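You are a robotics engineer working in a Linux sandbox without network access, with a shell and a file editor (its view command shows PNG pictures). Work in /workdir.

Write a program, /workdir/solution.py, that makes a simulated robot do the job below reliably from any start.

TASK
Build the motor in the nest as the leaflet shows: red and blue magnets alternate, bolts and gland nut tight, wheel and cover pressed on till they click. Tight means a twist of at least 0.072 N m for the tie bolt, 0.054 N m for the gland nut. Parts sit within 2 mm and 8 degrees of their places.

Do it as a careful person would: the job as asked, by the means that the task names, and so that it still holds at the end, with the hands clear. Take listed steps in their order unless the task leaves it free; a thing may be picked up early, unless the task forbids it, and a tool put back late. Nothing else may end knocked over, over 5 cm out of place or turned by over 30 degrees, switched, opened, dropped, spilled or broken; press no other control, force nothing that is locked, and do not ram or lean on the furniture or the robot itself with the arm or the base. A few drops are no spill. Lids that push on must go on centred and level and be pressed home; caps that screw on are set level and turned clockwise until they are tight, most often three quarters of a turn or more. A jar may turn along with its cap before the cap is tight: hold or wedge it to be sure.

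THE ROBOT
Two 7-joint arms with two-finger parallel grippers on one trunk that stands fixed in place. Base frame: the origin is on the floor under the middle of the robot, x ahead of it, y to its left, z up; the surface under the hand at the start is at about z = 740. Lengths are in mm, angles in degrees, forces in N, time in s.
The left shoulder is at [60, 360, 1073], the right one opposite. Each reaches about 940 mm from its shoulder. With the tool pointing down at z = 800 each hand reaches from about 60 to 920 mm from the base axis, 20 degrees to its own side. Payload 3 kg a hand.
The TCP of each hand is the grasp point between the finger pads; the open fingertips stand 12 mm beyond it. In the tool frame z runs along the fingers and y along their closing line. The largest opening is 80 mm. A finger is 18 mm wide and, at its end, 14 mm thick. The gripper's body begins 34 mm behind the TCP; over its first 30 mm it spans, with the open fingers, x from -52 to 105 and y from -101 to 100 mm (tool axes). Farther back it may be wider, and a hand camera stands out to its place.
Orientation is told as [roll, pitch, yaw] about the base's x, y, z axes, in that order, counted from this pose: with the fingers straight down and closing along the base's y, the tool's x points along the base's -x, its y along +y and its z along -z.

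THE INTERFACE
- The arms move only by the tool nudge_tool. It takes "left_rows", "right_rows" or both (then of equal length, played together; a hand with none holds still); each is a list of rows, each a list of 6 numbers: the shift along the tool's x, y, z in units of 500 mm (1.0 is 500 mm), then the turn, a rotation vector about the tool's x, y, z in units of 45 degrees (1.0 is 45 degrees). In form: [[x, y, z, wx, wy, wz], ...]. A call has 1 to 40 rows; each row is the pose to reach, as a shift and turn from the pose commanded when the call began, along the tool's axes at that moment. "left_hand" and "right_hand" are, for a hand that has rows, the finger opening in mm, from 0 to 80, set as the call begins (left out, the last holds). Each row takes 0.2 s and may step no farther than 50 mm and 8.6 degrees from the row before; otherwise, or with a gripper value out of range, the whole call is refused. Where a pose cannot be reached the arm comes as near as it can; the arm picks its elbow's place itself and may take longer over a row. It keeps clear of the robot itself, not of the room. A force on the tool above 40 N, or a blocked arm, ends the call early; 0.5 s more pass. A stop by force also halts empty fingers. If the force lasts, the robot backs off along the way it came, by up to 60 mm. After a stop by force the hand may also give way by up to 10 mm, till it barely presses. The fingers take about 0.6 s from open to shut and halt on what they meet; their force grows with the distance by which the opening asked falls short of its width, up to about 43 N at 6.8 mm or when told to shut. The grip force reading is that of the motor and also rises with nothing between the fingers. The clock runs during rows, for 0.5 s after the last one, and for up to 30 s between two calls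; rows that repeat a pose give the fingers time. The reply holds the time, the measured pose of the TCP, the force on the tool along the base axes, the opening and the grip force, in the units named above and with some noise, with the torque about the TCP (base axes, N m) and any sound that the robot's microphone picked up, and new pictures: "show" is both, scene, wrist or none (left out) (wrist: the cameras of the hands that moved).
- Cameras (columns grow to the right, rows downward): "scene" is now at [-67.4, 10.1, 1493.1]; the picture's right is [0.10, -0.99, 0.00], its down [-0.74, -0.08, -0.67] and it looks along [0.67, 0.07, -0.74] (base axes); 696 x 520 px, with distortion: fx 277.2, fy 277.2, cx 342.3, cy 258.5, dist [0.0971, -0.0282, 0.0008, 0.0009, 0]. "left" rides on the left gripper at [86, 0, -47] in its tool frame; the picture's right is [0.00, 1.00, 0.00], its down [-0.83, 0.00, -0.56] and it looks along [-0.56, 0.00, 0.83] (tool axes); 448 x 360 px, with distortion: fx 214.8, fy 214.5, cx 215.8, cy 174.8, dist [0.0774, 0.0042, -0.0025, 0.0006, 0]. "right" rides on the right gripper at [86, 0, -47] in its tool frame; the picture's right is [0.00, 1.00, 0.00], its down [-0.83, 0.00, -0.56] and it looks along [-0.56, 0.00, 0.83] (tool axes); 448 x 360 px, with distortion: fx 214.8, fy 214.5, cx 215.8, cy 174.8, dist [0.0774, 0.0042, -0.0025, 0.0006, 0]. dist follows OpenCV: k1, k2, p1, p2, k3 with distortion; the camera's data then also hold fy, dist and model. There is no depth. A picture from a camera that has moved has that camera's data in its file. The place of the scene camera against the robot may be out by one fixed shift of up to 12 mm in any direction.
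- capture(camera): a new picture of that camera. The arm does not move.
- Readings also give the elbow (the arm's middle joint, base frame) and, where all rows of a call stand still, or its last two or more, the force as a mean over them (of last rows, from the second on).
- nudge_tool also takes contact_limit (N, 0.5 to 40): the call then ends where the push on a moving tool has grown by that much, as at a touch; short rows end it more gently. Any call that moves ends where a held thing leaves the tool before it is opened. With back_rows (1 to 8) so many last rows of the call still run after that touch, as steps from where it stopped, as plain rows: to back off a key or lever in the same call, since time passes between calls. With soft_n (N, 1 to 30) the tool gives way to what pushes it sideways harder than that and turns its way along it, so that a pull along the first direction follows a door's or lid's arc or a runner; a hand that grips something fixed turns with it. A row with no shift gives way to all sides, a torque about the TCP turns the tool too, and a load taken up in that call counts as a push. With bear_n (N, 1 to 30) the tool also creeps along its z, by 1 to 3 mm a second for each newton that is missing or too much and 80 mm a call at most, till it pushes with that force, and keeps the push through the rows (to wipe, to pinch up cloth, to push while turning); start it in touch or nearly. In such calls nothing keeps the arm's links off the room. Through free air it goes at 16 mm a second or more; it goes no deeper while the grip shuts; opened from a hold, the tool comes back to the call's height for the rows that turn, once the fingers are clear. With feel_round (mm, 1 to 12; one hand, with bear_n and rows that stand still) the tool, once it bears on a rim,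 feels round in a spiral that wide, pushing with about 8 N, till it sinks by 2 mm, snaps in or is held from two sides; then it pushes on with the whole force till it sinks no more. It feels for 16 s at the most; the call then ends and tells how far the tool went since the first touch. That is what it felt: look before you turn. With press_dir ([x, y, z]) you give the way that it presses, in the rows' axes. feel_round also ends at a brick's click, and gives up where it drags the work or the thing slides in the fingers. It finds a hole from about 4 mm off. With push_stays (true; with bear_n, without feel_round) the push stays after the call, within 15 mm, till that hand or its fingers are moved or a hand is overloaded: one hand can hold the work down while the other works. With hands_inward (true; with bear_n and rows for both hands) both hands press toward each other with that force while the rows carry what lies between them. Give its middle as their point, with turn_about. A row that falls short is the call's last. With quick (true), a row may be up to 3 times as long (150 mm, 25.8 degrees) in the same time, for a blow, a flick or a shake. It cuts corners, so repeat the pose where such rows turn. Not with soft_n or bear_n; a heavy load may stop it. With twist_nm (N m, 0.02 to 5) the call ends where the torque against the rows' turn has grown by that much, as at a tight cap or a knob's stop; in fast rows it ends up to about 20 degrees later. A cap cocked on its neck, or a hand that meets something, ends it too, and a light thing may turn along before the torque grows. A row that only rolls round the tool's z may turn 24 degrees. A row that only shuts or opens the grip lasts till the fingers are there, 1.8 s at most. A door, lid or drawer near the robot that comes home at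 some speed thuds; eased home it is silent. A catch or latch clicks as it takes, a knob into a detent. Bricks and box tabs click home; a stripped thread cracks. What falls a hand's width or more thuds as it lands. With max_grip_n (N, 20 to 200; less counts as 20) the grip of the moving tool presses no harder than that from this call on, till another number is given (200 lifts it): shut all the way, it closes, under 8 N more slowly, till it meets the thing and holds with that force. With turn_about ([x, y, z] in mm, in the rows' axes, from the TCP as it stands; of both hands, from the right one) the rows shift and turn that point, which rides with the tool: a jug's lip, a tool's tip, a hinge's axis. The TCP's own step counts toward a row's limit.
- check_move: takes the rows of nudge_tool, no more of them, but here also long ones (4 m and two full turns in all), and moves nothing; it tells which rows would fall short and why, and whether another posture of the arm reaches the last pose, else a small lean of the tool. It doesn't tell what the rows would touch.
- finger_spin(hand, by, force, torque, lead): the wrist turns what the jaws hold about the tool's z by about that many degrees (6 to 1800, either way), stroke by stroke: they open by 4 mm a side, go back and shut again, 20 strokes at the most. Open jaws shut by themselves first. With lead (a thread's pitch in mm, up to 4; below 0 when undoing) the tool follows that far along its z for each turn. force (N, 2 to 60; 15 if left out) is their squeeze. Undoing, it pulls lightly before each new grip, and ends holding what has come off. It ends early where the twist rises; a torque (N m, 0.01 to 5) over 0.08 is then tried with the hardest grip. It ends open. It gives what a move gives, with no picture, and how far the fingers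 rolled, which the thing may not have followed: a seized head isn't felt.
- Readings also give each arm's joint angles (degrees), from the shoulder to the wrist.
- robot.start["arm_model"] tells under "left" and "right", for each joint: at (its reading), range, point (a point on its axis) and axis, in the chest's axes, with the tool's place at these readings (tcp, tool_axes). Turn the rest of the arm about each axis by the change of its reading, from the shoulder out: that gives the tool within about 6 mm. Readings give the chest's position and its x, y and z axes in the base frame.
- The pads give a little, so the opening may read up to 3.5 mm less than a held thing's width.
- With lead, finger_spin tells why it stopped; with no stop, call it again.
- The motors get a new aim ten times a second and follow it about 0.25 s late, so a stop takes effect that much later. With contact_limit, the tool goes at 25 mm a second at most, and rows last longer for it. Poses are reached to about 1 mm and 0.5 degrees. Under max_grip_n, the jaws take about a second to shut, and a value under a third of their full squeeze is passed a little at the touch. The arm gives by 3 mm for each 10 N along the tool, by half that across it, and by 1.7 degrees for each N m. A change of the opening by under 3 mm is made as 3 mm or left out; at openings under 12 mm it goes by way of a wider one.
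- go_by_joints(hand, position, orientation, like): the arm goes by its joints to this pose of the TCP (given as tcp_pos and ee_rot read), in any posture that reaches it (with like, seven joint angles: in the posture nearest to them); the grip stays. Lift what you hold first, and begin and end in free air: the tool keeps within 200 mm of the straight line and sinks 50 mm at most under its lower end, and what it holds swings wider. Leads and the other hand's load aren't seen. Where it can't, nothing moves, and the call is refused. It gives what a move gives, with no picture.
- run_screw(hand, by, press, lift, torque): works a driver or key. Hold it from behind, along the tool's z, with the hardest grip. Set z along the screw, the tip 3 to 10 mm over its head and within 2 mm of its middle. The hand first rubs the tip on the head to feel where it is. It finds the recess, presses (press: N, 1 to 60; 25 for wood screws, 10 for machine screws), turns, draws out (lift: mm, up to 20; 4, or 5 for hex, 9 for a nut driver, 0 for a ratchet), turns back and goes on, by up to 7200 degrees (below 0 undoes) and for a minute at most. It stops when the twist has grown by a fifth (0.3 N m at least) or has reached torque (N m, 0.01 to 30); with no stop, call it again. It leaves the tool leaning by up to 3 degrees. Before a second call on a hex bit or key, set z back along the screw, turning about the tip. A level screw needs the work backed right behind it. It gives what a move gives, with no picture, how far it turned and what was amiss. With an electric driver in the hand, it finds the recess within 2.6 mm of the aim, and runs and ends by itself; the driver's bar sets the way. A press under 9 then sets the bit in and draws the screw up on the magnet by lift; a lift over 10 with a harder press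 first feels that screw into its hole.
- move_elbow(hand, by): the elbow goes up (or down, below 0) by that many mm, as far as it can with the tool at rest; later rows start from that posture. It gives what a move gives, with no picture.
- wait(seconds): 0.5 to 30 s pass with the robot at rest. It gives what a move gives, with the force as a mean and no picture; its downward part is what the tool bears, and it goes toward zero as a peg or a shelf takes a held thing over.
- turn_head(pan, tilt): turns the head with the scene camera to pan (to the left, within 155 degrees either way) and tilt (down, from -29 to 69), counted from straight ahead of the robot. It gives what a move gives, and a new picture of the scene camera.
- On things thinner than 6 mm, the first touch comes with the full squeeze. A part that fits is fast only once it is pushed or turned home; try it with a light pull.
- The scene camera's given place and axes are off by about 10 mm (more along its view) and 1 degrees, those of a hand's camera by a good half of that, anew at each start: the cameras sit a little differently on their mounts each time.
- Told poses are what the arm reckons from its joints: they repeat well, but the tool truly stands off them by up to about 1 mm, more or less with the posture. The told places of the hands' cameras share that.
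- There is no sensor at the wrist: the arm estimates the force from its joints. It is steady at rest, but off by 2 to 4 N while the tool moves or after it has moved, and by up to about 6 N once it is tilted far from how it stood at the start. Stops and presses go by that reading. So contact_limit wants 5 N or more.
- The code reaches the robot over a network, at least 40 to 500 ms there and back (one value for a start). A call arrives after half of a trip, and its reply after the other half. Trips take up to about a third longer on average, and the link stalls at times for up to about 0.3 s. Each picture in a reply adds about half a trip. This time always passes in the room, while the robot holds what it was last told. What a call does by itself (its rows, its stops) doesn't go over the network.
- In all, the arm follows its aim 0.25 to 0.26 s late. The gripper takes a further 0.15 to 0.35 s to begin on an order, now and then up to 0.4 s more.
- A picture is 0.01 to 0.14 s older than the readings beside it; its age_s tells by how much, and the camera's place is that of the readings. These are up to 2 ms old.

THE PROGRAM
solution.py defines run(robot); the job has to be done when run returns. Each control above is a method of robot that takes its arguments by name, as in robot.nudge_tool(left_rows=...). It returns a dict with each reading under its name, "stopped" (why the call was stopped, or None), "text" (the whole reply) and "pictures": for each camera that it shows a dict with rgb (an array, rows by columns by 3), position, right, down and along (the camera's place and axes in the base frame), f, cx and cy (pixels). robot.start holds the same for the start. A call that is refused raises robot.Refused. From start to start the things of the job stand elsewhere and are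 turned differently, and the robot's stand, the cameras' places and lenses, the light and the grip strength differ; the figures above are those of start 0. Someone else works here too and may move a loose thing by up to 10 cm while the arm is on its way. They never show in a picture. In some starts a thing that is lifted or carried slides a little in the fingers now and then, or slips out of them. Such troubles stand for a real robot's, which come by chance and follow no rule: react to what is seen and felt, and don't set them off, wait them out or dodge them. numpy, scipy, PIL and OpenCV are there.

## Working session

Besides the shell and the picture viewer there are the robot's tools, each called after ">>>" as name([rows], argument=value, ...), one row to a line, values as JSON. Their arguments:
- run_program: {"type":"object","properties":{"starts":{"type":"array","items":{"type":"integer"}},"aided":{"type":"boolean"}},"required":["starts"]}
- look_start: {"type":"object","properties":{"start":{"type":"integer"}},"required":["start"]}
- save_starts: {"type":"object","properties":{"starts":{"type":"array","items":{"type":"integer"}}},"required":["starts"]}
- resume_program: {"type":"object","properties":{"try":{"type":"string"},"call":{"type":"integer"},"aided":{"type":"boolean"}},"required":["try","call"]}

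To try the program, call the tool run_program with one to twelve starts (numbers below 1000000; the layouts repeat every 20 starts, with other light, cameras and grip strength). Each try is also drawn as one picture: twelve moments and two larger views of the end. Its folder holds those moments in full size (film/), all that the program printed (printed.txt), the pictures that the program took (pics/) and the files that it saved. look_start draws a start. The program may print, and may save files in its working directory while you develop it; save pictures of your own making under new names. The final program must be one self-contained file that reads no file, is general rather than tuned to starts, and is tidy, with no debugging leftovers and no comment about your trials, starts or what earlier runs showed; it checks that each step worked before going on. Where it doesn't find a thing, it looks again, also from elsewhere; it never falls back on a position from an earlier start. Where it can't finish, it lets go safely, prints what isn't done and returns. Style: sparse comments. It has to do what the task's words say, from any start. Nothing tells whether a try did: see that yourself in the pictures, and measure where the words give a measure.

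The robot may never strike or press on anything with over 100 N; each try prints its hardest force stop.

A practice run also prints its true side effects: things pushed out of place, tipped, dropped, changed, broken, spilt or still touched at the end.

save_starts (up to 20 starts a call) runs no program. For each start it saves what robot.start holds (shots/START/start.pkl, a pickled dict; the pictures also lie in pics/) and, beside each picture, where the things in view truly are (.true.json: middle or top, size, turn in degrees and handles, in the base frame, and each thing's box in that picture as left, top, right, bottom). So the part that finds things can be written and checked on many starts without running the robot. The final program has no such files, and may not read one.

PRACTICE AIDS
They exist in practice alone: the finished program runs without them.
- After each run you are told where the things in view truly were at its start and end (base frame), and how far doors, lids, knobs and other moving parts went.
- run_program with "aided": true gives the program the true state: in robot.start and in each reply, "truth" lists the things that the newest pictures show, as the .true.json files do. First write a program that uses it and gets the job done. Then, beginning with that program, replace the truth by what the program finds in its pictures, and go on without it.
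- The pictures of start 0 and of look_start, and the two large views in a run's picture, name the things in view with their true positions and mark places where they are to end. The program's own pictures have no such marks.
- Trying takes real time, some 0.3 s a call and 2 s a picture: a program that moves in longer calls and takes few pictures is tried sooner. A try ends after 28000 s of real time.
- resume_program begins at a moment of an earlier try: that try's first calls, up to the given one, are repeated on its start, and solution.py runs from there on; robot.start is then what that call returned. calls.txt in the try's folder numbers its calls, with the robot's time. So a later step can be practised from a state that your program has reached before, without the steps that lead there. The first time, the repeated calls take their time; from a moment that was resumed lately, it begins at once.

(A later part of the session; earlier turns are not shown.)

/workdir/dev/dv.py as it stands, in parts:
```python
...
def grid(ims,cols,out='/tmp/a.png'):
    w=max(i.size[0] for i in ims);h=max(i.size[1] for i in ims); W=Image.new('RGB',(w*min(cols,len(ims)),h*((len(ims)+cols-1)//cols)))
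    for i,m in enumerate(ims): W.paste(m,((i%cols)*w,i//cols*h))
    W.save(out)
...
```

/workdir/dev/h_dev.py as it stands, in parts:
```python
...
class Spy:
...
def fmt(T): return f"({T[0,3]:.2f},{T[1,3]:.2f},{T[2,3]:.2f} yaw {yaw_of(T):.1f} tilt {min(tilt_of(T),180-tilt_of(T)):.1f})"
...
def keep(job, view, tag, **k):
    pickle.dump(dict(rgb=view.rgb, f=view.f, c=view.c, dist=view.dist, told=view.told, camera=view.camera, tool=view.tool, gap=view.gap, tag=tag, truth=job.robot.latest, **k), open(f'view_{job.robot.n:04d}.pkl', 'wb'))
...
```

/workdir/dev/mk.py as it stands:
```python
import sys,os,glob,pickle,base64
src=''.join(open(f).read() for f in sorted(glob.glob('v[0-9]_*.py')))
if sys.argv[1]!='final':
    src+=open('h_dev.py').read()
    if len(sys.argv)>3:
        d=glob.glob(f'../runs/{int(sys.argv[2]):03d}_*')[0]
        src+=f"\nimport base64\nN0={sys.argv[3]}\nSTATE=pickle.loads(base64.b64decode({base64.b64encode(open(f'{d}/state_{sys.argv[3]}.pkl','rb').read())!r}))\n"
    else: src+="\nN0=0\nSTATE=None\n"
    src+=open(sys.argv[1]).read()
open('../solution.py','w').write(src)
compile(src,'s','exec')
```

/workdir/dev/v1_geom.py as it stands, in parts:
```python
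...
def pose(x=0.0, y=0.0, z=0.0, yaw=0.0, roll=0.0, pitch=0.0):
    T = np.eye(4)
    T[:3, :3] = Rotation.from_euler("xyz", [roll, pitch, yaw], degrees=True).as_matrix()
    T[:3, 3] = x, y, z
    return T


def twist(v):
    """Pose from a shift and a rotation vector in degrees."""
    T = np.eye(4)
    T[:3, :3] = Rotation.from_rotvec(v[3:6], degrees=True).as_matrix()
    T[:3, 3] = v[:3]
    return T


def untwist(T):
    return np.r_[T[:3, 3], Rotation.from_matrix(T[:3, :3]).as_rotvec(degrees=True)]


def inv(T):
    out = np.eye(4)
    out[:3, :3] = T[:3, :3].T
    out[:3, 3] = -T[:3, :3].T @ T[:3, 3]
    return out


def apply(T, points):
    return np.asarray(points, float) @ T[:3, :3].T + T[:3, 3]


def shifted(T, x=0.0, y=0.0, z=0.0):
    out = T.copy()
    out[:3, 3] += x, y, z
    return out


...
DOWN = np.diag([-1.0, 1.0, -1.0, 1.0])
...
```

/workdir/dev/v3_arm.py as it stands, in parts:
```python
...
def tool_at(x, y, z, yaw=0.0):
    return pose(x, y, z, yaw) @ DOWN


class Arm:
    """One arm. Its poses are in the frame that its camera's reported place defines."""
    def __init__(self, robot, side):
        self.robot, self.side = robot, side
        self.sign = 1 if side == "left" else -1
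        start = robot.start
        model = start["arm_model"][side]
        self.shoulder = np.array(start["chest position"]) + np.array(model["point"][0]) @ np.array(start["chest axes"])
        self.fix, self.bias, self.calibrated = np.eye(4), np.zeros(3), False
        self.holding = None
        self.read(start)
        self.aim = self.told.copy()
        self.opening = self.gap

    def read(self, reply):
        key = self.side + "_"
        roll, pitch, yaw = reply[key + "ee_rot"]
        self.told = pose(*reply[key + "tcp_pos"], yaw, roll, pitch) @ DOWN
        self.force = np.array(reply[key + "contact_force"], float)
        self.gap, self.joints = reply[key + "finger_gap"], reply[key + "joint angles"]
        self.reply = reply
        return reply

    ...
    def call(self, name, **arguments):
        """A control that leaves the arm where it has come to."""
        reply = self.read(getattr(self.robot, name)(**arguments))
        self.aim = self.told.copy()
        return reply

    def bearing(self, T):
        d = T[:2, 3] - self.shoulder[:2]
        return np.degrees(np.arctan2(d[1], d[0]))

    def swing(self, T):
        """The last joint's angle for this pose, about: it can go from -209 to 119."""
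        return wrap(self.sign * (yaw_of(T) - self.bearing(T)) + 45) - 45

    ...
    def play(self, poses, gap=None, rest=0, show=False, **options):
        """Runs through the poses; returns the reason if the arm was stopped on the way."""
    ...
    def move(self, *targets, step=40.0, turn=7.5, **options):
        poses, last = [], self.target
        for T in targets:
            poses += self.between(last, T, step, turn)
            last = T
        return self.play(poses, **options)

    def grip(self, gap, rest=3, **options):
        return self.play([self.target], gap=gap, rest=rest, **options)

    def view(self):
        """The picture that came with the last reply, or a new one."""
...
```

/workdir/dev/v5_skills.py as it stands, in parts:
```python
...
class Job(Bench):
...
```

```bash
cd /workdir; for s in 36 56 76 96; do echo "=========== $s"; grep -v "^## state\|so far: 59 N$\|sealed bearing \[0. 0.\] \[44\|^left_\|^right_\|^chest" runs/013_start$s/printed.txt | python3 -c "
import sys,re
out=[];cur=[]
for l in sys.stdin:
    if l.startswith('=='): out.append(cur);cur=[]
    cur.append(l.rstrip())
out.append(cur)
n=0
for c in out[1:]:
    t='\n'.join(c)
    if 'stopped' in t or 'heard' in t or 'way' in t:
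        n+=1
        if n>4: break
        for l in c:
            l=l.replace('the commanded pose now lies on the row\'s line, as far along as the tool got','').replace('the force on the tool changed by as much as was asked','touch')
            print(l[:150])
"; done
```

```text
=========== 36
== red magnet 1
    right cost 9.7 grasp (0.02,-0.03,32.15 yaw 90.2 tilt 0.2) gap 11.0 force [ 0.4 -0.6  2.3] seen [ 0.52 -0.43 -0.27  0.32 -0.85 -0.01] 0.61
    hover seen [ 0.48  0.99 -0.31 -0.76  0.42  0.03] 0.39 gap 11.0 force [-0.8 -1.4 14. ]
   [76 nudge_tool] stopped in row 1 (right hand): touch; 
    down [ 1.84  2.73 39.37] force [-0.9 -0.6  0.6]
      truth red magnet [2. 2.] [125. 134.] yaw 92.0 tilt 100
      truth blue magnet [11.  1.] [59. 88.] yaw -178.0 tilt 0
      truth blue magnet [-12.   0.] [59. 88.] yaw -178.0 tilt 0
   [77 nudge_tool] heard: thud
    after [0. 0. 0. 0.] 0.0
      truth blue magnet [11.  1.] [59. 88.] yaw -178.0 tilt 0
      truth blue magnet [-12.   0.] [59. 88.] yaw -178.0 tilt 0
== stator
    right cost 11.7 grasp (0.74,0.18,52.62 yaw 135.1 tilt 0.2) gap 59.5 force [-0.4  0.1  1.9] seen [-0.9  -0.45  0.76  0.13  0.19  0.15] 0.75
    hover seen [-0.86 -0.5   0.76  0.06  0.13  0.03] 0.75 gap 59.5 force [-1.5 -1.1 -5. ]
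   [106 nudge_tool] stopped in row 5 (right hand): touch; 
    down [0.25 0.1  1.38] force [ 0.7 -0.9 -3.1]
      truth wound stator [-1.  0.] [ 48. 101.] yaw -90.0 tilt 0
    after [ 0.11  1.02  0.38 -0.29] 0.87
      truth wound stator [-2.  0.] [ 48. 100.] yaw -90.0 tilt 0
== bolt 2
    right cost 4.3 grasp (-0.19,-0.01,75.07 yaw 15.0 tilt 0.1) gap 7.8 force [-1.  -0.2  0.7] seen [-0.05  0.21  1.05 -0.08  0.31 -0.  ] 0.33
    hover seen [ 0.02 -0.12  0.19  0.12 -0.26  0.  ] 0.52 gap 7.8 force [ 0.1 -1.2  1.5]
   [154 nudge_tool] stopped in row 1 (right hand): touch; 
    down [ 1.01  0.96 63.92] force [-0.3 -0.8  1.8]
      truth tie bolt [24. 24.] [ 47. 117.] yaw -75.0 tilt 0
      truth tie bolt [-24.  22.] [110. 180.] yaw -75.0 tilt 4
    after [-0.07 -0.28 -2.7   0.  ] 0.23
      truth tie bolt [24. 24.] [ 47. 117.] yaw -75.0 tilt 0
== bolt 3
    right cost 4.1 grasp (0.41,-0.18,74.66 yaw 15.1 tilt 0.3) gap 7.8 force [-1.3  0.   2.1] seen [-0.18  0.01  0.47 -0.41  0.11  0.  ] 0.3
    hover seen [-0.13  0.21  1.07  0.26 -0.68  0.  ] 0.77 gap 7.8 force [ 0.2 -1.1 -0.1]
   [163 nudge_tool] stopped in row 1 (right hand): touch; 
    down [ 0.95  0.28 62.84] force [-1.1 -0.2  2.2]
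      truth tie bolt [24. 24.] [ 47. 117.] yaw -75.0 tilt 0
      truth tie bolt [-23. -24.] [110. 180.] yaw -75.0 tilt 1
    after [-0.03  0.13 -0.26  0.  ] 0.37
      truth tie bolt [24. 24.] [ 47. 117.] yaw -75.0 tilt 0
      truth tie bolt [ 7. -6.] [111. 120.] yaw -61.0 tilt 90
=========== 56
== rotor
    left cost 5.2 grasp (0.00,-0.18,93.54 yaw -120.1 tilt 0.2) gap 9.4 force [-0.2 -0.9 -0.4] seen [ 0.17  0.12 -0.1  -0.05 -0.04 -0.01] 0.74
    hover seen [-0.    0.17  0.06 -0.02 -0.12  0.04] 0.73 gap 9.4 force [ 0.4 -0.6 -1.1]
   [48 nudge_tool] stopped in row 1 (left hand): touch; 
    down [ 0.22  0.14 39.66] force [ 0.  -1.  -1.1]
      truth slotted rotor [-2.  1.] [ 52. 168.] yaw 90.0 tilt 1
    after [ 0.21 -0.3  -0.69  0.25] 0.2
== red magnet 1
    right cost 9.8 grasp (0.16,-0.34,32.51 yaw 90.0 tilt 0.2) gap 11.2 force [-0.5  0.5  0.4] seen [ 0.08 -0.01  0.45 -0.04  0.66  0.05] 0.61
    hover seen [-0.1  -0.01  0.53 -0.03 -0.61  0.03] 0.68 gap 11.2 force [0.  0.7 0.6]
    down [-0.25 -0.01 10.18] force [1.2 1.5 0.8]
      truth red magnet [ 0. 11.] [69. 99.] yaw -91.0 tilt 0
   [77 nudge_tool] heard: thud
    after [0. 0. 0. 0.] 0.0
== stator
    right cost 11.7 grasp (0.33,0.05,52.97 yaw -179.8 tilt 0.3) gap 59.5 force [-1.6  0.9  1.8] seen [-0.7   0.03  1.02 -0.43  0.2  -0.02] 0.72
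    hover seen [-0.92  0.1   1.11 -0.25  0.35 -0.09] 0.74 gap 59.5 force [-0.5  1.1 -4.4]
   [106 nudge_tool] stopped in row 4 (right hand): touch; 
    down [ 0.92 -0.72  6.9 ] force [ 0.8 -0.3 -3.7]
      truth wound stator [-2. -1.] [ 54. 107.] yaw -90.0 tilt 1
    after [0.16 0.05 0.33 0.87] 0.35
      truth wound stator [ 1. -2.] [ 49. 109.] yaw -89.0 tilt 7
== rear bearing
    left cost 4.5 grasp (0.67,0.08,14.07 yaw -15.0 tilt 0.1) gap 24.5 force [-0.6  0.6  0.4] seen [-1.68  0.36  0.88 -0.1  -1.71  0.  ] 0.73
    hover seen [-2.11  0.36  1.3   0.18 -2.73  0.01] 0.67 gap 24.5 force [-0.3 -1.3  0.7]
   [117 nudge_tool] stopped in row 2 (left hand): touch; 
    down [-0.41 -0.93  8.  ] force [ 0.5 -0.8  1.8]
      truth sealed bearing [-1.  0.] [106. 114.] yaw -120.0 tilt 0
    after [ 0.01  0.15 -0.27 -0.  ] 0.26
      truth sealed bearing [ 4. -6.] [57. 75.] yaw -118.0 tilt 17
=========== 76
== red magnet 1
    right cost 9.6 grasp (0.52,-0.60,31.64 yaw 90.1 tilt 0.2) gap 11.2 force [ 0.3 -0.7  0.9] seen [ 0.58 -0.03  0.07  0.06 -2.13 -0.02] 0.43
    hover seen [ 0.21  0.97 -0.63 -0.93  0.52  0.07] 0.42 gap 11.2 force [-0.6 -0.9 10.9]
   [76 nudge_tool] stopped in row 1 (right hand): touch; 
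    down [ 1.88  2.26 39.44] force [-0.3 -1.4  0.5]
      truth red magnet [2. 3.] [123. 136.] yaw 88.0 tilt 108
      truth blue magnet [11.  1.] [59. 88.] yaw -177.0 tilt 0
      truth blue magnet [-12.   0.] [59. 88.] yaw -177.0 tilt 0
    after [-0.14 -0.18 -1.43 -1.45] 0.0
      truth blue magnet [11.  1.] [59. 88.] yaw -177.0 tilt 0
      truth blue magnet [-12.   0.] [59. 88.] yaw -177.0 tilt 0
== red magnet 2
    right cost 9.6 grasp (0.12,-0.38,31.66 yaw 89.8 tilt 0.0) gap 11.2 force [-0.6 -1.   1.9] seen [ 0.12 -0.22  0.38  0.2  -0.06 -0.03] 0.54
    hover seen [ 0.57 -0.26  0.17  0.36  0.2  -0.01] 0.69 gap 11.2 force [ 0.7  0.  -0.3]
   [85 nudge_tool] stopped in row 1 (right hand): touch; 
    down [-0.05 -0.3  29.82] force [ 0.9 -0.5  2. ]
      truth blue magnet [11.  1.] [59. 88.] yaw -177.0 tilt 0
      truth red magnet [  0. -12.] [ 89. 119.] yaw -90.0 tilt 2
      truth blue magnet [-12.   0.] [59. 88.] yaw -177.0 tilt 0
    after [0.07 0.04 0.24 0.01] 0.51
      truth blue magnet [11.  1.] [59. 88.] yaw -177.0 tilt 0
      truth red magnet [ 0. -9.] [ 88. 118.] yaw -90.0 tilt 13
      truth blue magnet [-12.   0.] [59. 88.] yaw -177.0 tilt 0
== balance ring
    left cost 6.3 grasp (0.65,0.21,16.66 yaw -15.0 tilt 0.2) gap 15.0 force [ 1.1 -0.2  4.5] seen [-0.44  0.3   0.12 -0.08 -0.37  0.01] 0.7
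    hover seen [-0.68  0.24  0.41  0.12 -0.77  0.  ] 0.67 gap 14.9 force [ 0.7 -0.5  0.9]
   [95 nudge_tool] stopped in row 2 (left hand): touch; 
    down [-0.03 -0.83 28.8 ] force [0.8 0.1 3. ]
      truth balance ring [ 0. -1.] [117. 126.] yaw -115.0 tilt 0
    after [ 0.25  0.01  0.15 -0.  ] 0.49
      truth balance ring [0. 1.] [109. 130.] yaw -117.0 tilt 18
== stator
    right cost 11.6 grasp (0.48,-0.00,52.75 yaw 179.8 tilt 0.2) gap 59.5 force [-1.9 -1.6  1.9] seen [ 0.5  -0.08  0.4  -0.06 -0.21  0.08] 0.59
   [104 nudge_tool] heard: thud | stopped in row 6 (right hand): the held thing left the tool; the commanded pose is now the measured one
right arm on its way: stopped in row 6 (right hand): the held thing left the tool; the commanded pose is now the measured one
    hover seen [-0.42  0.01  0.13 -0.06  0.11 -0.04] 0.14 gap 0.0 force [-1.4 -0.9  0.8]
LOST stator at (430.35,-133.72,950.74 yaw 33.4 tilt 0.4) from (430.00,-134.00,740.00 yaw -150.0 tilt 0.0)
[([376.0, 46.0, 770.0], 107.0, 90)]
[([376.0, 46.0, 770.0], 107.0, 90)]
lost
=========== 96
== front bearing
    left cost 4.7 grasp (0.34,-0.54,14.95 yaw -15.1 tilt 0.1) gap 24.1 force [0.3 0.8 0.2] seen [-2.39 -0.02  1.4   0.01 -1.78  0.  ] 0.71
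    hover seen [-3.06  0.06  1.86  0.09 -1.98  0.01] 0.72 gap 24.1 force [ 1.2  0.7 -0.1]
   [39 nudge_tool] stopped in row 2 (left hand): touch; 
    down [0.24 0.   5.2 ] force [ 0.9 -0.6  0.1]
      truth sealed bearing [ 1. -1.] [50. 58.] yaw -105.0 tilt 1
    after [ 0.37 -0.    0.19 -0.  ] 0.79
== blue magnet 1
   [51 nudge_tool] the left forearm leant on something, up to 62 N | stopped in row 15 (left hand): the force on the tool passed its limit at 40 N (th
left arm on its way: stopped in row 15 (left hand): the force on the tool passed its limit at 40 N (the readings are from after the stop); the command
   [52 nudge_tool] the left forearm leant on something, up to 29 N
   [53 nudge_tool] the left forearm leant on something, up to 29 N
   [54 nudge_tool] the left forearm leant on something, up to 20 N
   [55 nudge_tool] the left forearm leant on something, up to 18 N
    right cost 10.4 grasp (-0.35,-0.17,31.77 yaw 90.1 tilt 0.4) gap 11.0 force [1.5 1.3 0.5] seen [ 0.11  0.43  0.89 -0.29  2.26  0.03] 0.42
   [56 nudge_tool] the left forearm leant on something, up to 19 N
   [57 nudge_tool] the left forearm leant on something, up to 22 N
    hover seen [ 0.24  0.4   0.37 -0.25 -0.37 -0.03] 0.6 gap 11.0 force [0.7 0.7 0.5]
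   [58 nudge_tool] the left forearm leant on something, up to 20 N
    down [ 0.31 -0.43 10.72] force [1.1 1.1 1.4]
      truth blue magnet [10.  0.] [69. 99.] yaw 180.0 tilt 1
   [59 nudge_tool] the left forearm leant on something, up to 19 N
   [60 nudge_tool] the left forearm leant on something, up to 22 N
    after [0. 0. 0. 0.] 0.0
      truth blue magnet [11.  0.] [59. 88.] yaw 180.0 tilt 0
== blue magnet 2
   [61 nudge_tool] the left forearm leant on something, up to 62 N | hardest press of base, trunk or arm so far: 58 N | stopped in row 2 (left hand): 
left arm on its way: stopped in row 2 (left hand): the arm was blocked; the commanded pose is now the measured one
   [62 nudge_tool] hardest press of base, trunk or arm so far: 58 N
   [63 nudge_tool] hardest press of base, trunk or arm so far: 58 N
   [64 nudge_tool] hardest press of base, trunk or arm so far: 58 N
   [65 nudge_tool] hardest press of base, trunk or arm so far: 58 N
    right cost 11.2 grasp (-0.33,-0.79,31.99 yaw 90.1 tilt 0.1) gap 11.0 force [1.4 1.3 0. ] seen [-0.12  0.39 -0.58 -0.39 -0.48  0.06] 0.53
   [66 nudge_tool] hardest press of base, trunk or arm so far: 58 N
   [67 nudge_tool] hardest press of base, trunk or arm so far: 58 N
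    hover seen [-0.06  0.25 -0.47 -0.44  0.24  0.07] 0.52 gap 11.0 force [0.9 0.7 0.8]
   [68 nudge_tool] hardest press of base, trunk or arm so far: 58 N
    down [ 0.15  0.24 11.  ] force [ 1.2 -0.2  0.7]
      truth blue magnet [10.  1.] [59. 89.] yaw -179.0 tilt 2
      truth blue magnet [-13.   1.] [70. 99.] yaw -179.0 tilt 1
   [69 nudge_tool] hardest press of base, trunk or arm so far: 58 N
   [70 nudge_tool] hardest press of base, trunk or arm so far: 58 N
    after [0. 0. 0. 0.] 0.0
      truth blue magnet [11.  0.] [59. 88.] yaw -179.0 tilt 0
      truth blue magnet [-12.   0.] [59. 88.] yaw -179.0 tilt 0
== red magnet 1
   [71 nudge_tool] the left forearm leant on something, up to 69 N | hardest press of base, trunk or arm so far: 58 N | stopped in row 2 (left hand): 
left arm on its way: stopped in row 2 (left hand): the arm was blocked (forearm on something outside); the commanded pose is now the measured one
   [72 nudge_tool] hardest press of base, trunk or arm so far: 58 N
   [73 nudge_tool] hardest press of base, trunk or arm so far: 58 N
   [74 nudge_tool] hardest press of base, trunk or arm so far: 58 N
   [75 nudge_tool] hardest press of base, trunk or arm so far: 58 N
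    right cost 9.8 grasp (-0.07,0.03,32.14 yaw 90.3 tilt 0.2) gap 11.0 force [1.1 1.4 1.1] seen [ 0.56 -0.47  0.2   0.2   0.05  0.05] 0.53
   [76 nudge_tool] hardest press of base, trunk or arm so far: 58 N
   [77 nudge_tool] hardest press of base, trunk or arm so far: 58 N
    hover seen [-1.1   0.33  1.17 -0.28 -1.88 -0.  ] 0.6 gap 11.0 force [0.1 0.5 1. ]
   [78 nudge_tool] hardest press of base, trunk or arm so far: 58 N
    down [ 0.43  0.33 10.1 ] force [0.  1.8 1.1]
      truth red magnet [ 0. 11.] [69. 99.] yaw -91.0 tilt 0
      truth blue magnet [11.  0.] [59. 88.] yaw 179.0 tilt 0
      truth blue magnet [-12.   0.] [59. 88.] yaw 179.0 tilt 0
   [79 nudge_tool] hardest press of base, trunk or arm so far: 58 N
   [80 nudge_tool] hardest press of base, trunk or arm so far: 58 N
    after [0. 0. 0. 0.] 0.0
      truth red magnet [ 0. 11.] [59. 88.] yaw -90.0 tilt 0
      truth blue magnet [11.  0.] [59. 88.] yaw 179.0 tilt 0
      truth blue magnet [-12.   0.] [59. 88.] yaw 179.0 tilt 0
```

```bash
cd /workdir/dev
python3 - <<'E'
import pickle
s=pickle.load(open('../shots/16/start.pkl','rb'))
m=s['arm_model']
for side in m:
    print(side)
    for k,v in m[side].items(): print('  ',k,v)
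print(s['left_joint angles'],s['left_tcp_pos'],s['right_joint angles'],s['right_tcp_pos'])
print(s['text'][-600:])
E
ls ../runs/013_start96/film
```

```text
left
   at [11.19, 10.31, 5.31, 116.77, -1.19, 52.98, 17.13]
   range [[-164.0, 164.0], [-99.0, 99.0], [-164.0, 164.0], [6.0, 174.0], [-164.0, 164.0], [-33.0, 179.0], [-209.0, 119.0]]
   point [[60.0, 360.0, 0.0], [60.0, 360.0, 0.0], [115.5, 349.0, 310.9], [193.3, 325.9, 296.2], [534.2, 222.6, 130.8], [534.2, 222.6, 130.8], [618.3, 196.7, 23.8]]
   axis [[0.0, 0.0, -1.0], [0.1941, 0.981, 0.0], [-0.1755, 0.0347, -0.9839], [0.2825, 0.9591, -0.0165], [-0.7629, 0.2351, 0.6023], [0.2945, 0.9557, 0.0], [0.0003, -0.0001, 1.0]]
   slides [False, False, False, False, False, False, False]
   tcp [618.2, 196.7, -76.2]
   tool_axes [[-1.0, 0.0, 0.0003], [0.0, 1.0, 0.0001], [-0.0003, 0.0001, -1.0]]
right
   at [-4.44, -14.97, 1.46, 145.54, 0.6, 49.46, -3.32]
   range [[-164.0, 164.0], [-99.0, 99.0], [-164.0, 164.0], [6.0, 174.0], [-164.0, 164.0], [-33.0, 179.0], [-209.0, 119.0]]
   point [[60.0, -360.0, 0.0], [60.0, -360.0, 0.0], [-21.4, -353.7, 305.3], [58.2, -357.8, 326.6], [403.0, -377.3, 139.5], [403.0, -377.3, 139.5], [490.8, -382.4, 32.4]]
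   axis [[0.0, 0.0, 1.0], [0.0775, 0.997, 0.0], [-0.2575, 0.02, 0.9661], [0.0529, 0.9986, -0.0066], [0.7583, -0.0445, -0.6504], [0.0597, 0.9982, 0.0014], [-0.0004, 0.0014, -1.0]]
   slides [False, False, False, False, False, False, False]
   tcp [490.8, -382.2, -67.6]
   tool_axes [[-1.0, 0.0019, 0.0004], [0.0019, 1.0, 0.0014], [-0.0004, 0.0014, -1.0]]
[11.2, 10.3, 5.3, 116.8, -1.2, 53.0, 17.1] [618.2, 196.8, 996.9] [-4.4, -15.0, 1.5, 145.5, 0.6, 49.5, -3.3] [491.1, -382.2, 1005.4]
orce: [0.0, 0.0, 0.0]
left_moment: [0.0, 0.0, 0.0]
left_finger_gap: 79.9
left_grip_force: 0.1
left_joint angles: [11.2, 10.3, 5.3, 116.8, -1.2, 53.0, 17.1]
left_elbow: [193.0, 326.1, 1369.0]
right_tcp_pos: [491.1, -382.2, 1005.4]
right_ee_rot: [0.1, 0.0, -0.1]
right_contact_force: [0.0, 0.0, 0.0]
right_moment: [0.0, 0.0, 0.0]
right_finger_gap: 79.9
right_grip_force: 0.0
right_joint angles: [-4.4, -15.0, 1.5, 145.5, 0.6, 49.5, -3.3]
right_elbow: [58.0, -358.0, 1400.0]
chest position: [-0.0, 0.2, 1073.1]
chest axes: [[1.0, 0.0, 0.0], [0.0, 1.0, 0.0], [0.0, 0.0, 1.0]]
head pan, tilt: [-7.7, 51.6]
00_0s.png
01_26s.png
02_46s.png
03_73s.png
04_94s.png
05_119s.png
06_142s.png
07_182s.png
08_218s.png
09_275s.png
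10_326s.png
11_388s.png
```

View /workdir/runs/013_start96/film.png

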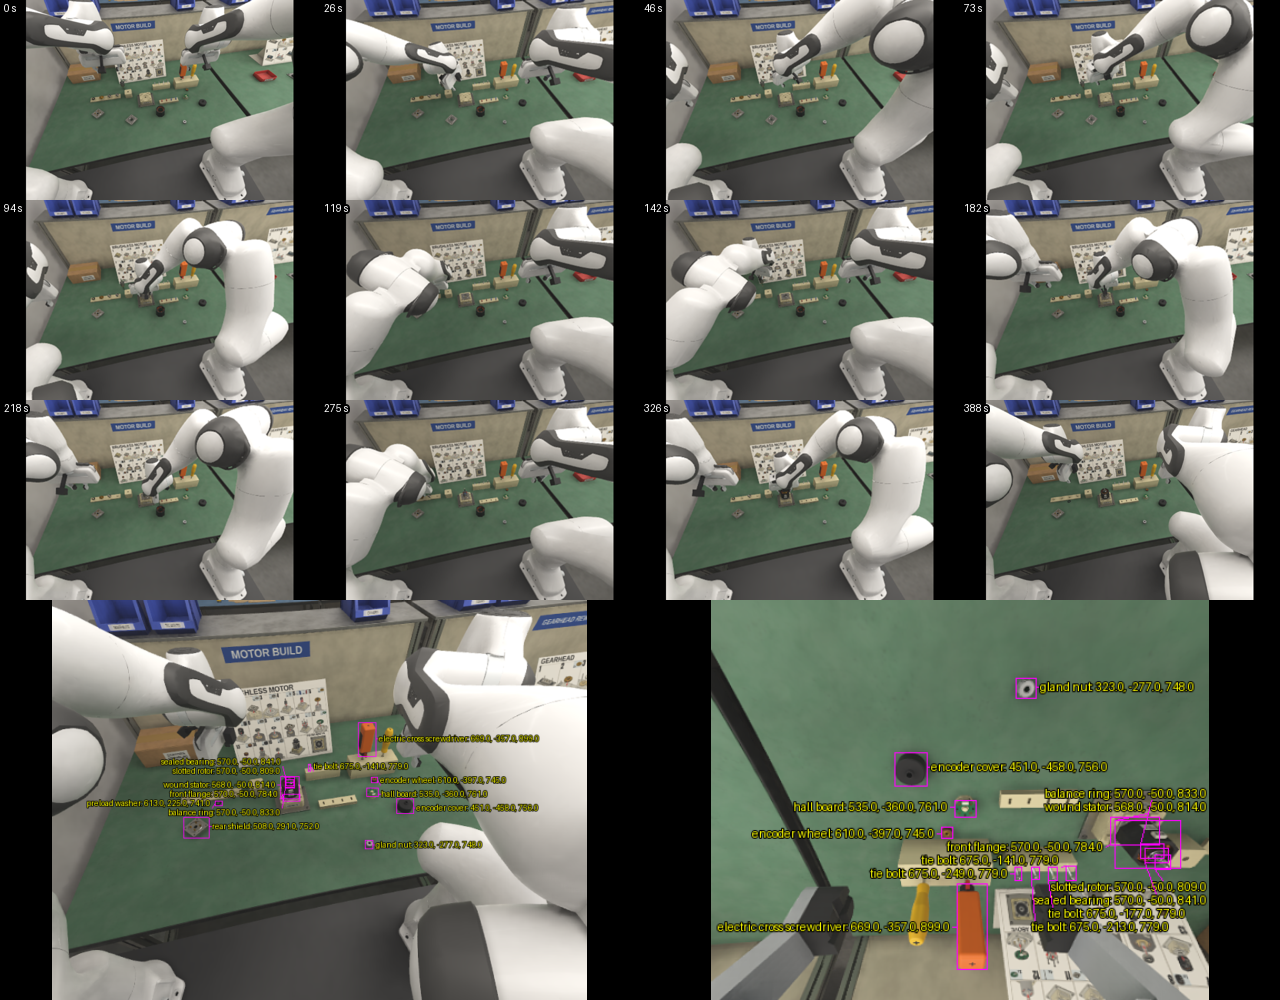

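```bash
cd /workdir/dev; python3 - <<'E'
s=open('v3_arm.py').read()
s=s.replace('''        self.shoulder = np.array(start["chest position"]) + np.array(model["point"][0]) @ np.array(start["chest axes"])
''','''        chest, axes = np.array(start["chest position"]), np.array(start["chest axes"])
        self.pivots, self.axes = chest + model["point"] @ axes, model["axis"] @ axes
        self.zero, self.limits, self.shoulder = np.array(model["at"]), np.array(model["range"]).T, self.pivots[0]
        self.end = pose(*chest + model["tcp"] @ axes)
        self.end[:3, :3] = Rotation.from_matrix((model["tool_axes"] @ axes).T).as_matrix()
''')
s=s.replace('''    def bearing(self, T):''','''    def chain(self, joints):
        """The tool's pose and the joints' pivots and axes at these angles."""
        turns = Rotation.from_rotvec(self.axes * (joints - self.zero)[:, None], degrees=True).as_matrix()
        T, pivots, axes = np.eye(4), [], []
        for turn, pivot, axis in zip(turns, self.pivots, self.axes):
            pivots.append(apply(T, pivot))
            axes.append(T[:3, :3] @ axis)
            T = T @ np.block([[turn, (pivot - turn @ pivot)[:, None]], [0, 0, 0, 1]])
        return T @ self.end, np.array(pivots), np.array(axes)

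    def posture(self, T):
        """Joint angles for this pose with the elbow well up, or None."""
        ahead = -self.sign * self.bearing(T)
        joints = easy = np.array([ahead, 10, 0, 115, 0, 60, np.clip(self.swing(T), -190, 100)])
        stiff = np.array([0.3, 0.1, 2.0, 0.1, 0.5, 0.1, 0.02])
        for _ in range(40):
            now, pivots, axes = self.chain(joints)
            J = np.vstack([np.radians(np.cross(axes, now[:3, 3] - pivots)).T, 4 * axes.T])
            error = np.r_[T[:3, 3] - now[:3, 3], 4 * untwist(T @ inv(now))[3:]]
            step = np.linalg.solve(J.T @ J + np.diag(0.002 * stiff + 0.02), J.T @ error + 0.002 * stiff * (easy - joints))
            joints = np.clip(joints + step / max(1, np.abs(step).max() / 25), self.limits[0] + 6, self.limits[1] - 6)
            if np.abs(step).max() < 0.3:
                break
        return joints if np.linalg.norm(error) < 3 else None

    def bearing(self, T):''')
s=s.replace('reply[key + "joint angles"]','np.array(reply[key + "joint angles"])')
open('v3_arm.py','w').write(s)
E
cat > t6.py <<'E'
from dv import *
import time
class R: start=pickle.load(open('../shots/16/start.pkl','rb'))
for side in ('left','right'):
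    a=Arm(R,side); print(a.chain(a.joints)[0][:3,3],a.told[:3,3])
    for T in (tool_at(570,-50,900),tool_at(340,a.sign*390,1080),tool_at(420,a.sign*340,1080),tool_at(570,0,900,90),pose(450,0,950,roll=-a.sign*45)@DOWN,pose(450,0,950,roll=-a.sign*90)@DOWN,pose(450,0,950,roll=-a.sign*90)@DOWN@pose(yaw=90),pose(450,0,950,roll=-a.sign*90)@DOWN@pose(yaw=-90),pose(450,0,950,roll=-a.sign*90)@DOWN@pose(yaw=180)):
        t=time.time(); q=a.posture(T); print(side,T[:3,3],T[:3,2],None if q is None else (q.round(), a.chain(q)[1][3].round()),round(time.time()-t,3))
E
python3 t6.py
```

```text
[617.96 196.99 996.74] [618.2 196.8 996.9]
left [570. -50. 900.] [ 0.  0. -1.] (array([ 39.,  30.,   0., 103.,   0.,  47.,  39.]), array([ 238.,  217., 1307.])) 0.001
left [ 340.  390. 1080.] [ 0.  0. -1.] (array([ -6., -52.,   0., 161.,  -0.,  71.,  -6.]), array([-135.,  340., 1334.])) 0.002
left [ 420.  340. 1080.] [ 0.  0. -1.] (array([  3., -34.,   0., 150.,  -0.,  64.,   3.]), array([ -49.,  366., 1381.])) 0.001
left [570.   0. 900.] [ 0.  0. -1.] None 0.012
left [450.   0. 950.] [ 0.   -0.71 -0.71] (array([ 37.,   3.,   1., 139.,  81.,  34., -32.]), array([ 140.,  298., 1384.])) 0.002
left [450.   0. 950.] [ 0. -1. -0.] (array([ 25.,  16.,  -2., 141., 112.,  82., -69.]), array([ 211.,  293., 1355.])) 0.005
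left [450.   0. 950.] [ 0. -1. -0.] (array([  25.,   16.,   -2.,  142.,  112.,   82., -159.]), array([ 211.,  293., 1355.])) 0.004
left [450.   0. 950.] [ 0. -1. -0.] (array([ 25.,  16.,  -1., 141., 112.,  82.,  21.]), array([ 211.,  293., 1355.])) 0.002
left [450.   0. 950.] [ 0. -1. -0.] None 0.011
[ 490.99 -381.43 1005.96] [ 491.1 -382.2 1005.4]
right [570. -50. 900.] [ 0.  0. -1.] (array([ 31.,  21.,   0., 117.,  -0.,  42.,  31.]), array([ 223., -261., 1338.])) 0.001
right [ 340. -390. 1080.] [ 0.  0. -1.] (array([ -6., -52.,   0., 161.,   0.,  71.,  -6.]), array([-135., -339., 1334.])) 0.002
right [ 420. -340. 1080.] [ 0.  0. -1.] (array([  3., -34.,   0., 150.,   0.,  64.,   3.]), array([ -49., -366., 1381.])) 0.001
right [570.   0. 900.] [ 0.  0. -1.] (array([ 35.,  25.,  -0., 111.,  -0.,  44., -55.]), array([ 231., -239., 1324.])) 0.001
right [450.   0. 950.] [ 0.    0.71 -0.71] (array([ 37.,   3.,   1., 139.,  81.,  34., -32.]), array([ 140., -298., 1384.])) 0.002
right [450.   0. 950.] [ 0.  1. -0.] (array([ 25.,  16.,  -2., 142., 112.,  82., -69.]), array([ 211., -293., 1355.])) 0.004
right [450.   0. 950.] [ 0.  1. -0.] (array([ 25.,  16.,  -1., 142., 112.,  82.,  21.]), array([ 211., -293., 1355.])) 0.002
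right [450.   0. 950.] [ 0.  1. -0.] (array([  25.,   16.,   -2.,  142.,  112.,   82., -159.]), array([ 211., -293., 1355.])) 0.004
right [450.   0. 950.] [ 0.  1. -0.] None 0.011
```

```bash
cd /workdir/dev; python3 - <<'E'
s=open('v3_arm.py').read()
s=s.replace('''    def grip(self, gap''','''    def swing_to(self, T):
        """Goes to T by the joints, which also puts the elbow up again."""
        joints = self.posture(T)
        goal = shifted(T, *self.bias)
        angles = Rotation.from_matrix((goal @ DOWN)[:3, :3]).as_euler("xyz", degrees=True)
        return self.call("go_by_joints", hand=self.side, position=goal[:3, 3].tolist(), orientation=angles.tolist(),
                         like=joints.tolist())["stopped"]

    def grip(self, gap''')
open('v3_arm.py','w').write(s)
E
cat > x.py <<'E'
def run(robot):
    job=Job(Spy(robot)); L,R=job.arms
    def rep(a,tag): print(tag,a.reply['t'],fmt(a.tool),a.joints.round(),a.reply[a.side+'_elbow'],a.force)
    for a in (L,R): a.swing_to(tool_at(420,a.sign*340,1080)); rep(a,'home')
    for T in (tool_at(650,160,900,-15),tool_at(570,-50,930,-60),tool_at(725,112,940,-120),tool_at(570,-50,930,-120),tool_at(500,290,900,0),tool_at(570,-50,930,0)):
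        L.move(T); rep(L,'rows')
    L.call('move_elbow',hand='left',by=200); rep(L,'elbow')
    for T in (tool_at(650,160,900,-15),tool_at(570,-50,930,-60),tool_at(500,290,900,0),tool_at(400,100,930,0)):
        L.move(T); rep(L,'rows'); L.call('move_elbow',hand='left',by=100); rep(L,'  elbow')
    L.swing_to(L.target); rep(L,'same pose')
    L.move(shifted(L.target,z=120))
    def line(a,T,n,**k):
        A=a.target; d=untwist(inv(A)@T); return a.play([A@twist(d*s) for s in np.arange(1,n+1)/n],**k)
    # opposed
    A=pose(430,0,1000,roll=-90)@DOWN; B=pose(430,0,1000,roll=90)@DOWN@pose(yaw=-90)
    L.grip(32);R.grip(36)
    L.swing_to(A); rep(L,'A'); R.swing_to(B@pose(z=-120)); rep(R,'B')
    for d in (60,30,15,5,0):
        line(R,B@pose(z=-d),3,rest=2,contact_limit=8,show=d in (60,5)); rep(R,f'opp {d}')
        if d in (60,5): keep(job,R.view(),'opp')
    job.robot.capture(camera='scene')
    line(R,B@pose(z=-120),4)
    # V, 110 deg, box sides facing
    for ang in (55,45):
      A=pose(430,0,1000,roll=-ang)@pose(yaw=90)@DOWN; B=pose(430,0,1000,roll=ang)@pose(yaw=-90)@DOWN
      print(L.posture(A),R.posture(B))
      if L.posture(A) is None: A=A@pose(yaw=180); B=B@pose(yaw=180); print('flipped')
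      L.grip(12);R.grip(20)
      R.swing_to(B@pose(z=-120)); rep(R,'B'); L.swing_to(A); rep(L,'A')
      for d in (80,60,45,35,26):
        line(R,B@pose(z=-d),3,rest=2,contact_limit=8,show=d in (60,26)); rep(R,f'V {d}')
        if d in (60,26): keep(job,R.view(),'V')
      job.robot.capture(camera='scene')
      line(R,B@pose(z=-120),4)
E
python3 mk.py x.py
```

```text
(no output)
```

>>> run_program(starts=[36])

```text
start 36: the program ran to its end; ended at 106 s after 53 calls; force stops 0; side effects: none; picture: runs/014_start36/film.png
truly, at the start (base frame, mm): front flange middle [412.0, 68.0, 747.0], turned -48.0 degrees; wound stator middle [430.0, -134.0, 766.0], turned 120.0 degrees; rear shield middle [508.0, 291.0, 752.0], turned -47.0 degrees; slotted rotor middle [725.0, 112.0, 797.0], turned 91.0 degrees; sealed bearing middle [650.0, 161.0, 761.0], turned -90.0 degrees; sealed bearing middle [650.0, 219.0, 761.0], turned -90.0 degrees; balance ring middle [650.0, 277.0, 761.0], turned -90.0 degrees; preload washer middle [650.0, 335.0, 758.0], turned -90.0 degrees; red magnet middle [520.0, -166.0, 759.0], turned -90.0 degrees; blue magnet middle [520.0, -238.0, 759.0], turned -90.0 degrees; red magnet middle [520.0, -202.0, 759.0], turned -90.0 degrees; blue magnet middle [520.0, -274.0, 759.0], turned -90.0 degrees; hall board middle [535.0, -360.0, 761.0], turned -90.0 degrees; tie bolt middle [675.0, -141.0, 779.0], turned -90.0 degrees; tie bolt middle [675.0, -177.0, 779.0], turned -90.0 degrees; tie bolt middle [675.0, -213.0, 779.0], turned -90.0 degrees
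truly, at the end (base frame, mm): front flange middle [412.0, 68.0, 747.0], turned -48.0 degrees; wound stator middle [430.0, -134.0, 766.0], turned 120.0 degrees; rear shield middle [508.0, 291.0, 752.0], turned -47.0 degrees; slotted rotor middle [725.0, 112.0, 797.0], turned 91.0 degrees; sealed bearing middle [650.0, 161.0, 761.0], turned -90.0 degrees; sealed bearing middle [650.0, 219.0, 761.0], turned -90.0 degrees; balance ring middle [650.0, 277.0, 761.0], turned -90.0 degrees; preload washer middle [650.0, 335.0, 758.0], turned -90.0 degrees; red magnet middle [520.0, -166.0, 759.0], turned -90.0 degrees; red magnet middle [520.0, -202.0, 759.0], turned -90.0 degrees; blue magnet middle [520.0, -274.0, 759.0], turned -90.0 degrees; hall board middle [535.0, -360.0, 761.0], turned -90.0 degrees; tie bolt middle [675.0, -141.0, 779.0], turned -90.0 degrees; tie bolt middle [675.0, -177.0, 779.0], turned -90.0 degrees; tie bolt middle [675.0, -213.0, 779.0], turned -90.0 degrees; tie bolt middle [675.0, -249.0, 779.0], turned -90.0 degrees
pp 5 59.2 (429.88,-4.50,999.56 yaw 90.0 tilt 90.0) [  20.    5.    4.  147.  112.   79. -154.] [162.0, -316.9, 1379.9] [-0.3 -2.3  2.7]
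opp 0 61.0 (429.72,0.61,999.45 yaw 90.0 tilt 90.0) [  21.    5.    4.  147.  112.   78. -154.] [162.1, -315.1, 1379.9] [ 0.4 -4.3  2.6]
[ 39.37  -4.85  -2.91 143.45  88.6   41.03  53.82] [ 39.35  -4.88  -2.93 143.47  88.56  41.06  53.83]
B 73.2 (429.82,-98.29,1068.75 yaw -90.0 tilt 54.9) [ 29. -22.  -7. 151.  69.  51.  65.] [29.0, -388.0, 1397.0] [-0.4 -1.7  0.9]
A 76.8 (430.50,-0.30,1000.10 yaw 90.1 tilt 55.0) [ 36.  -5.   0. 143.  89.  41.  54.] [105.0, 326.9, 1395.2] [ 0.8 -0.9 -1.8]
V 80 79.5 (430.02,-65.39,1045.85 yaw -90.0 tilt 54.9) [ 32. -16.  -4. 149.  76.  48.  62.] [54.0, -371.1, 1398.9] [-0.6 -2.1  3.5]
V 60 81.4 (430.12,-48.89,1034.35 yaw -89.9 tilt 54.9) [ 33. -14.  -3. 148.  79.  46.  60.] [67.1, -360.8, 1400.1] [-0.8 -2.9  3. ]
V 45 83.2 (429.97,-36.70,1025.78 yaw -90.0 tilt 54.9) [ 34. -12.  -2. 147.  81.  45.  58.] [75.9, -352.9, 1398.8] [-1.7 -2.3  3.5]
V 35 85.0 (430.07,-28.40,1020.08 yaw -89.9 tilt 54.9) [ 34. -10.  -2. 146.  83.  44.  58.] [82.9, -347.9, 1399.2] [-0.9 -3.9  3.5]
V 26 86.7 (430.17,-21.30,1015.48 yaw -90.0 tilt 55.2) [ 35.  -9.  -1. 146.  84.  43.  57.] [88.1, -343.0, 1397.9] [-1.3 -3.1  2.9]
[ 41.55  -5.5   -2.07 142.69  74.37  34.33  67.95] [ 41.53  -5.53  -2.09 142.72  74.34  34.36  67.95]
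B 93.0 (430.09,-84.98,1085.44 yaw -90.0 tilt 45.0) [ 31. -23.  -4. 148.  56.  47.  80.] [22.9, -390.0, 1395.9] [-0.1 -2.1  0.6]
A 94.2 (429.90,0.00,1000.60 yaw 89.9 tilt 45.3) [ 36.  -6.   3. 143.  75.  35.  68.] [99.1, 326.0, 1395.1] [ 0.6 -1.1 -1.2]
V 80 97.0 (429.99,-56.68,1056.04 yaw -89.9 tilt 45.1) [ 34. -18.  -3. 147.  62.  42.  76.] [48.2, -372.0, 1399.0] [-1.2 -3.7  3.9]
V 60 98.9 (430.19,-42.48,1041.74 yaw -89.9 tilt 45.1) [ 35. -15.  -2. 146.  65.  40.  74.] [61.0, -361.8, 1400.1] [-0.7 -1.   1.9]
V 45 100.7 (429.65,-32.16,1031.38 yaw -90.1 tilt 45.1) [ 36. -13.  -1. 146.  68.  39.  73.] [71.0, -353.9, 1399.0] [ 0.1 -0.9  2.5]
V 35 102.4 (430.45,-24.96,1025.18 yaw -90.0 tilt 45.3) [ 37. -11.  -1. 145.  69.  38.  71.] [77.0, -348.9, 1399.1] [-1.7 -2.3  6.1]
   [51 nudge_tool] stopped in row 4 (right hand): the force on the tool changed by as much as was asked (hand on the other arm); the commanded pose now lies on the row's line, as far along as the tool got
V 26 103.9 (430.75,-22.06,1023.58 yaw -90.1 tilt 45.9) [ 37. -11.  -1. 145.  71.  38.  70.] [78.9, -346.9, 1399.0] [-1.1 -1.9  3.4]
```

```bash
cd /workdir; head -22 runs/014_start36/printed.txt | cut -c1-190; ls runs/014_start36/pics
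```

```text
home 2.0 (419.60,340.10,1079.70 yaw -0.1 tilt 0.1) [  3. -34.   0. 150.  -0.  64.   3.] [-48.9, 366.0, 1380.9] [-0.3  0.4 -1.4]
home 3.5 (419.90,-340.30,1080.40 yaw -0.0 tilt 0.2) [  3. -34.   0. 150.   0.  64.   3.] [-49.0, -365.0, 1381.0] [ 0.1 -0.1 -0.6]
rows 6.8 (650.50,160.10,900.20 yaw -14.8 tilt 0.1) [ 12.  25.   7. 111.  -4.  44.   7.] [262.2, 307.1, 1324.0] [ 0.2  0.  -1.1]
rows 8.8 (571.10,-49.30,930.60 yaw -60.2 tilt 0.1) [ 22.  28.  19. 102. -12.  52. -14.] [254.0, 254.1, 1314.2] [-0.9  0.  -2. ]
rows 11.8 (725.60,112.30,940.50 yaw -119.7 tilt 0.2) [  1.  39.  24.  85. -18.  60. -90.] [314.9, 320.1, 1272.9] [-0.9  1.1 -1.7]
rows 13.8 (571.30,-50.10,931.00 yaw -119.6 tilt 0.3) [ 14.  30.  29. 102. -18.  52. -70.] [266.9, 270.1, 1309.0] [-0.5  0.1 -1.9]
rows 18.4 (500.70,290.10,900.70 yaw 0.1 tilt 0.3) [ -0.   0.   9. 148.   0.  32.   9.] [143.0, 346.8, 1389.0] [-1.4  0.3 -0.9]
rows 20.9 (571.10,-50.40,931.10 yaw 0.2 tilt 0.2) [ 23.  28.  18. 102. -11.  52.  46.] [252.0, 251.1, 1313.1] [-0.9  0.1 -2.6]
   [10 move_elbow] left hand out of reach, approached as far as the arm can: row 1
elbow 22.0 (570.60,-50.20,931.00 yaw 0.1 tilt 0.2) [ 23.  28.  18. 102. -10.  51.  45.] [251.9, 252.0, 1314.0] [-0.3 -0.1 -1.7]
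rows 23.9 (649.70,159.40,900.30 yaw -15.3 tilt 0.2) [  4.  26.  15. 111.  -9.  45.   9.] [267.1, 323.2, 1322.8] [-1.6  0.5 -2.1]
   [12 move_elbow] left hand out of reach, approached as far as the arm can: row 1
  elbow 24.9 (649.90,160.10,900.20 yaw -15.1 tilt 0.0) [  4.  26.  15. 111.  -9.  45.  10.] [267.1, 323.2, 1322.8] [-1.1  0.1 -1.3]
rows 26.8 (571.00,-49.10,930.60 yaw -60.1 tilt 0.2) [ 14.  30.  28. 102. -18.  52. -10.] [266.1, 269.0, 1308.9] [ 0.3 -0.3 -2.3]
   [14 move_elbow] left hand out of reach, approached as far as the arm can: row 1
  elbow 28.1 (570.90,-50.20,929.30 yaw -60.0 tilt 0.0) [ 24.  28.  16. 102. -10.  51. -15.] [250.1, 249.1, 1314.0] [-0.6  0.  -1.4]
rows 30.6 (499.40,290.60,901.10 yaw 0.1 tilt 0.1) [  8.   0.   1. 148.   0.  32.   9.] [140.8, 347.1, 1389.1] [ 0.4 -0.8 -2.2]
   [16 move_elbow] left hand out of reach, approached as far as the arm can: row 1
  elbow 31.7 (499.00,289.50,901.00 yaw -0.0 tilt 0.1) [  8.  -0.   1. 148.  -0.  32.   9.] [140.8, 347.1, 1389.1] [ 0.3 -0.2 -2.2]
rows 33.6 (400.20,100.90,930.00 yaw 0.1 tilt 0.3) [ 21.  -7.  17. 150.   3.  37.  35.] [88.8, 323.9, 1396.1] [-0.9  0.9 -1.5]
   [18 move_elbow] left hand out of reach, approached as far as the arm can: row 1
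  elbow 34.6 (400.20,100.80,930.00 yaw -0.0 tilt 0.1) [ 21.  -7.  17. 150.   3.  37.  35.] [88.8, 323.9, 1396.1] [-1.3  0.9 -0.9]
000_left.json
000_left.png
000_right.json
000_right.png
000_scene.json
000_scene.png
033_right.json
033_right.png
037_right.json
037_right.png
040_scene.json
040_scene.png
050_right.json
050_right.png
054_right.json
054_right.png
055_scene.json
055_scene.png
063_right.json
063_right.png
067_right.json
067_right.png
068_scene.json
068_scene.png
```

```bash
cd /workdir/dev; sed -n 23,34p ../runs/014_start36/printed.txt | cut -c1-170; python3 - <<'E'
from dv import *
P='../runs/014_start36/pics/'
ims=[Image.open(P+n+'.png') for n in ('033_right','037_right','050_right','054_right')]
ims=[i.rotate(180) for i in ims]
ims=[ims[0],ims[1],Image.open(P+'040_scene.png').crop((124,80,572,440)),ims[2],ims[3],Image.open(P+'055_scene.png').crop((124,80,572,440))]
grid(ims,3)
E
```

```text
same pose 35.9 (400.40,100.80,930.10 yaw -0.0 tilt 0.1) [ 32.  -7.   5. 150.   1.  37.  37.] [94.0, 329.9, 1396.0] [-0.9  1.1 -1.8]
A 45.2 (430.50,0.00,999.80 yaw 0.1 tilt 90.0) [ 32.   6.  -7. 146. 112.  79. -64.] [160.9, 310.0, 1380.0] [ 0.6  1.  -1.9]
B 49.8 (430.20,-120.40,1000.10 yaw 90.0 tilt 90.0) [  12.    1.   -6.  153.   95.   88. -154.] [149.1, -351.1, 1386.9] [-0.5 -1.6  2.6]
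opp 60 53.3 (429.30,-59.60,1000.20 yaw 89.9 tilt 90.0) [  16.    3.   -1.  151.  104.   83. -154.] [154.1, -333.0, 1385.0] [-0.5 -3.2  2.9]
opp 30 55.7 (429.68,-29.50,1000.16 yaw 90.0 tilt 90.0) [  19.    4.    2.  149.  108.   81. -154.] [157.2, -325.0, 1383.0] [-0.2 -3.9  2.8]
opp 15 57.4 (429.78,-14.50,999.76 yaw 89.9 tilt 90.0) [  20.    5.    3.  148.  110.   80. -154.] [160.0, -319.9, 1381.1] [-0.2 -3.   4.9]
opp 5 59.2 (429.88,-4.50,999.56 yaw 90.0 tilt 90.0) [  20.    5.    4.  147.  112.   79. -154.] [162.0, -316.9, 1379.9] [-0.3 -2.3  2.7]
opp 0 61.0 (429.72,0.61,999.45 yaw 90.0 tilt 90.0) [  21.    5.    4.  147.  112.   78. -154.] [162.1, -315.1, 1379.9] [ 0.4 -4.3  2.6]
[ 39.37  -4.85  -2.91 143.45  88.6   41.03  53.82] [ 39.35  -4.88  -2.93 143.47  88.56  41.06  53.83]
B 73.2 (429.82,-98.29,1068.75 yaw -90.0 tilt 54.9) [ 29. -22.  -7. 151.  69.  51.  65.] [29.0, -388.0, 1397.0] [-0.4 -1.7  0.9]
```

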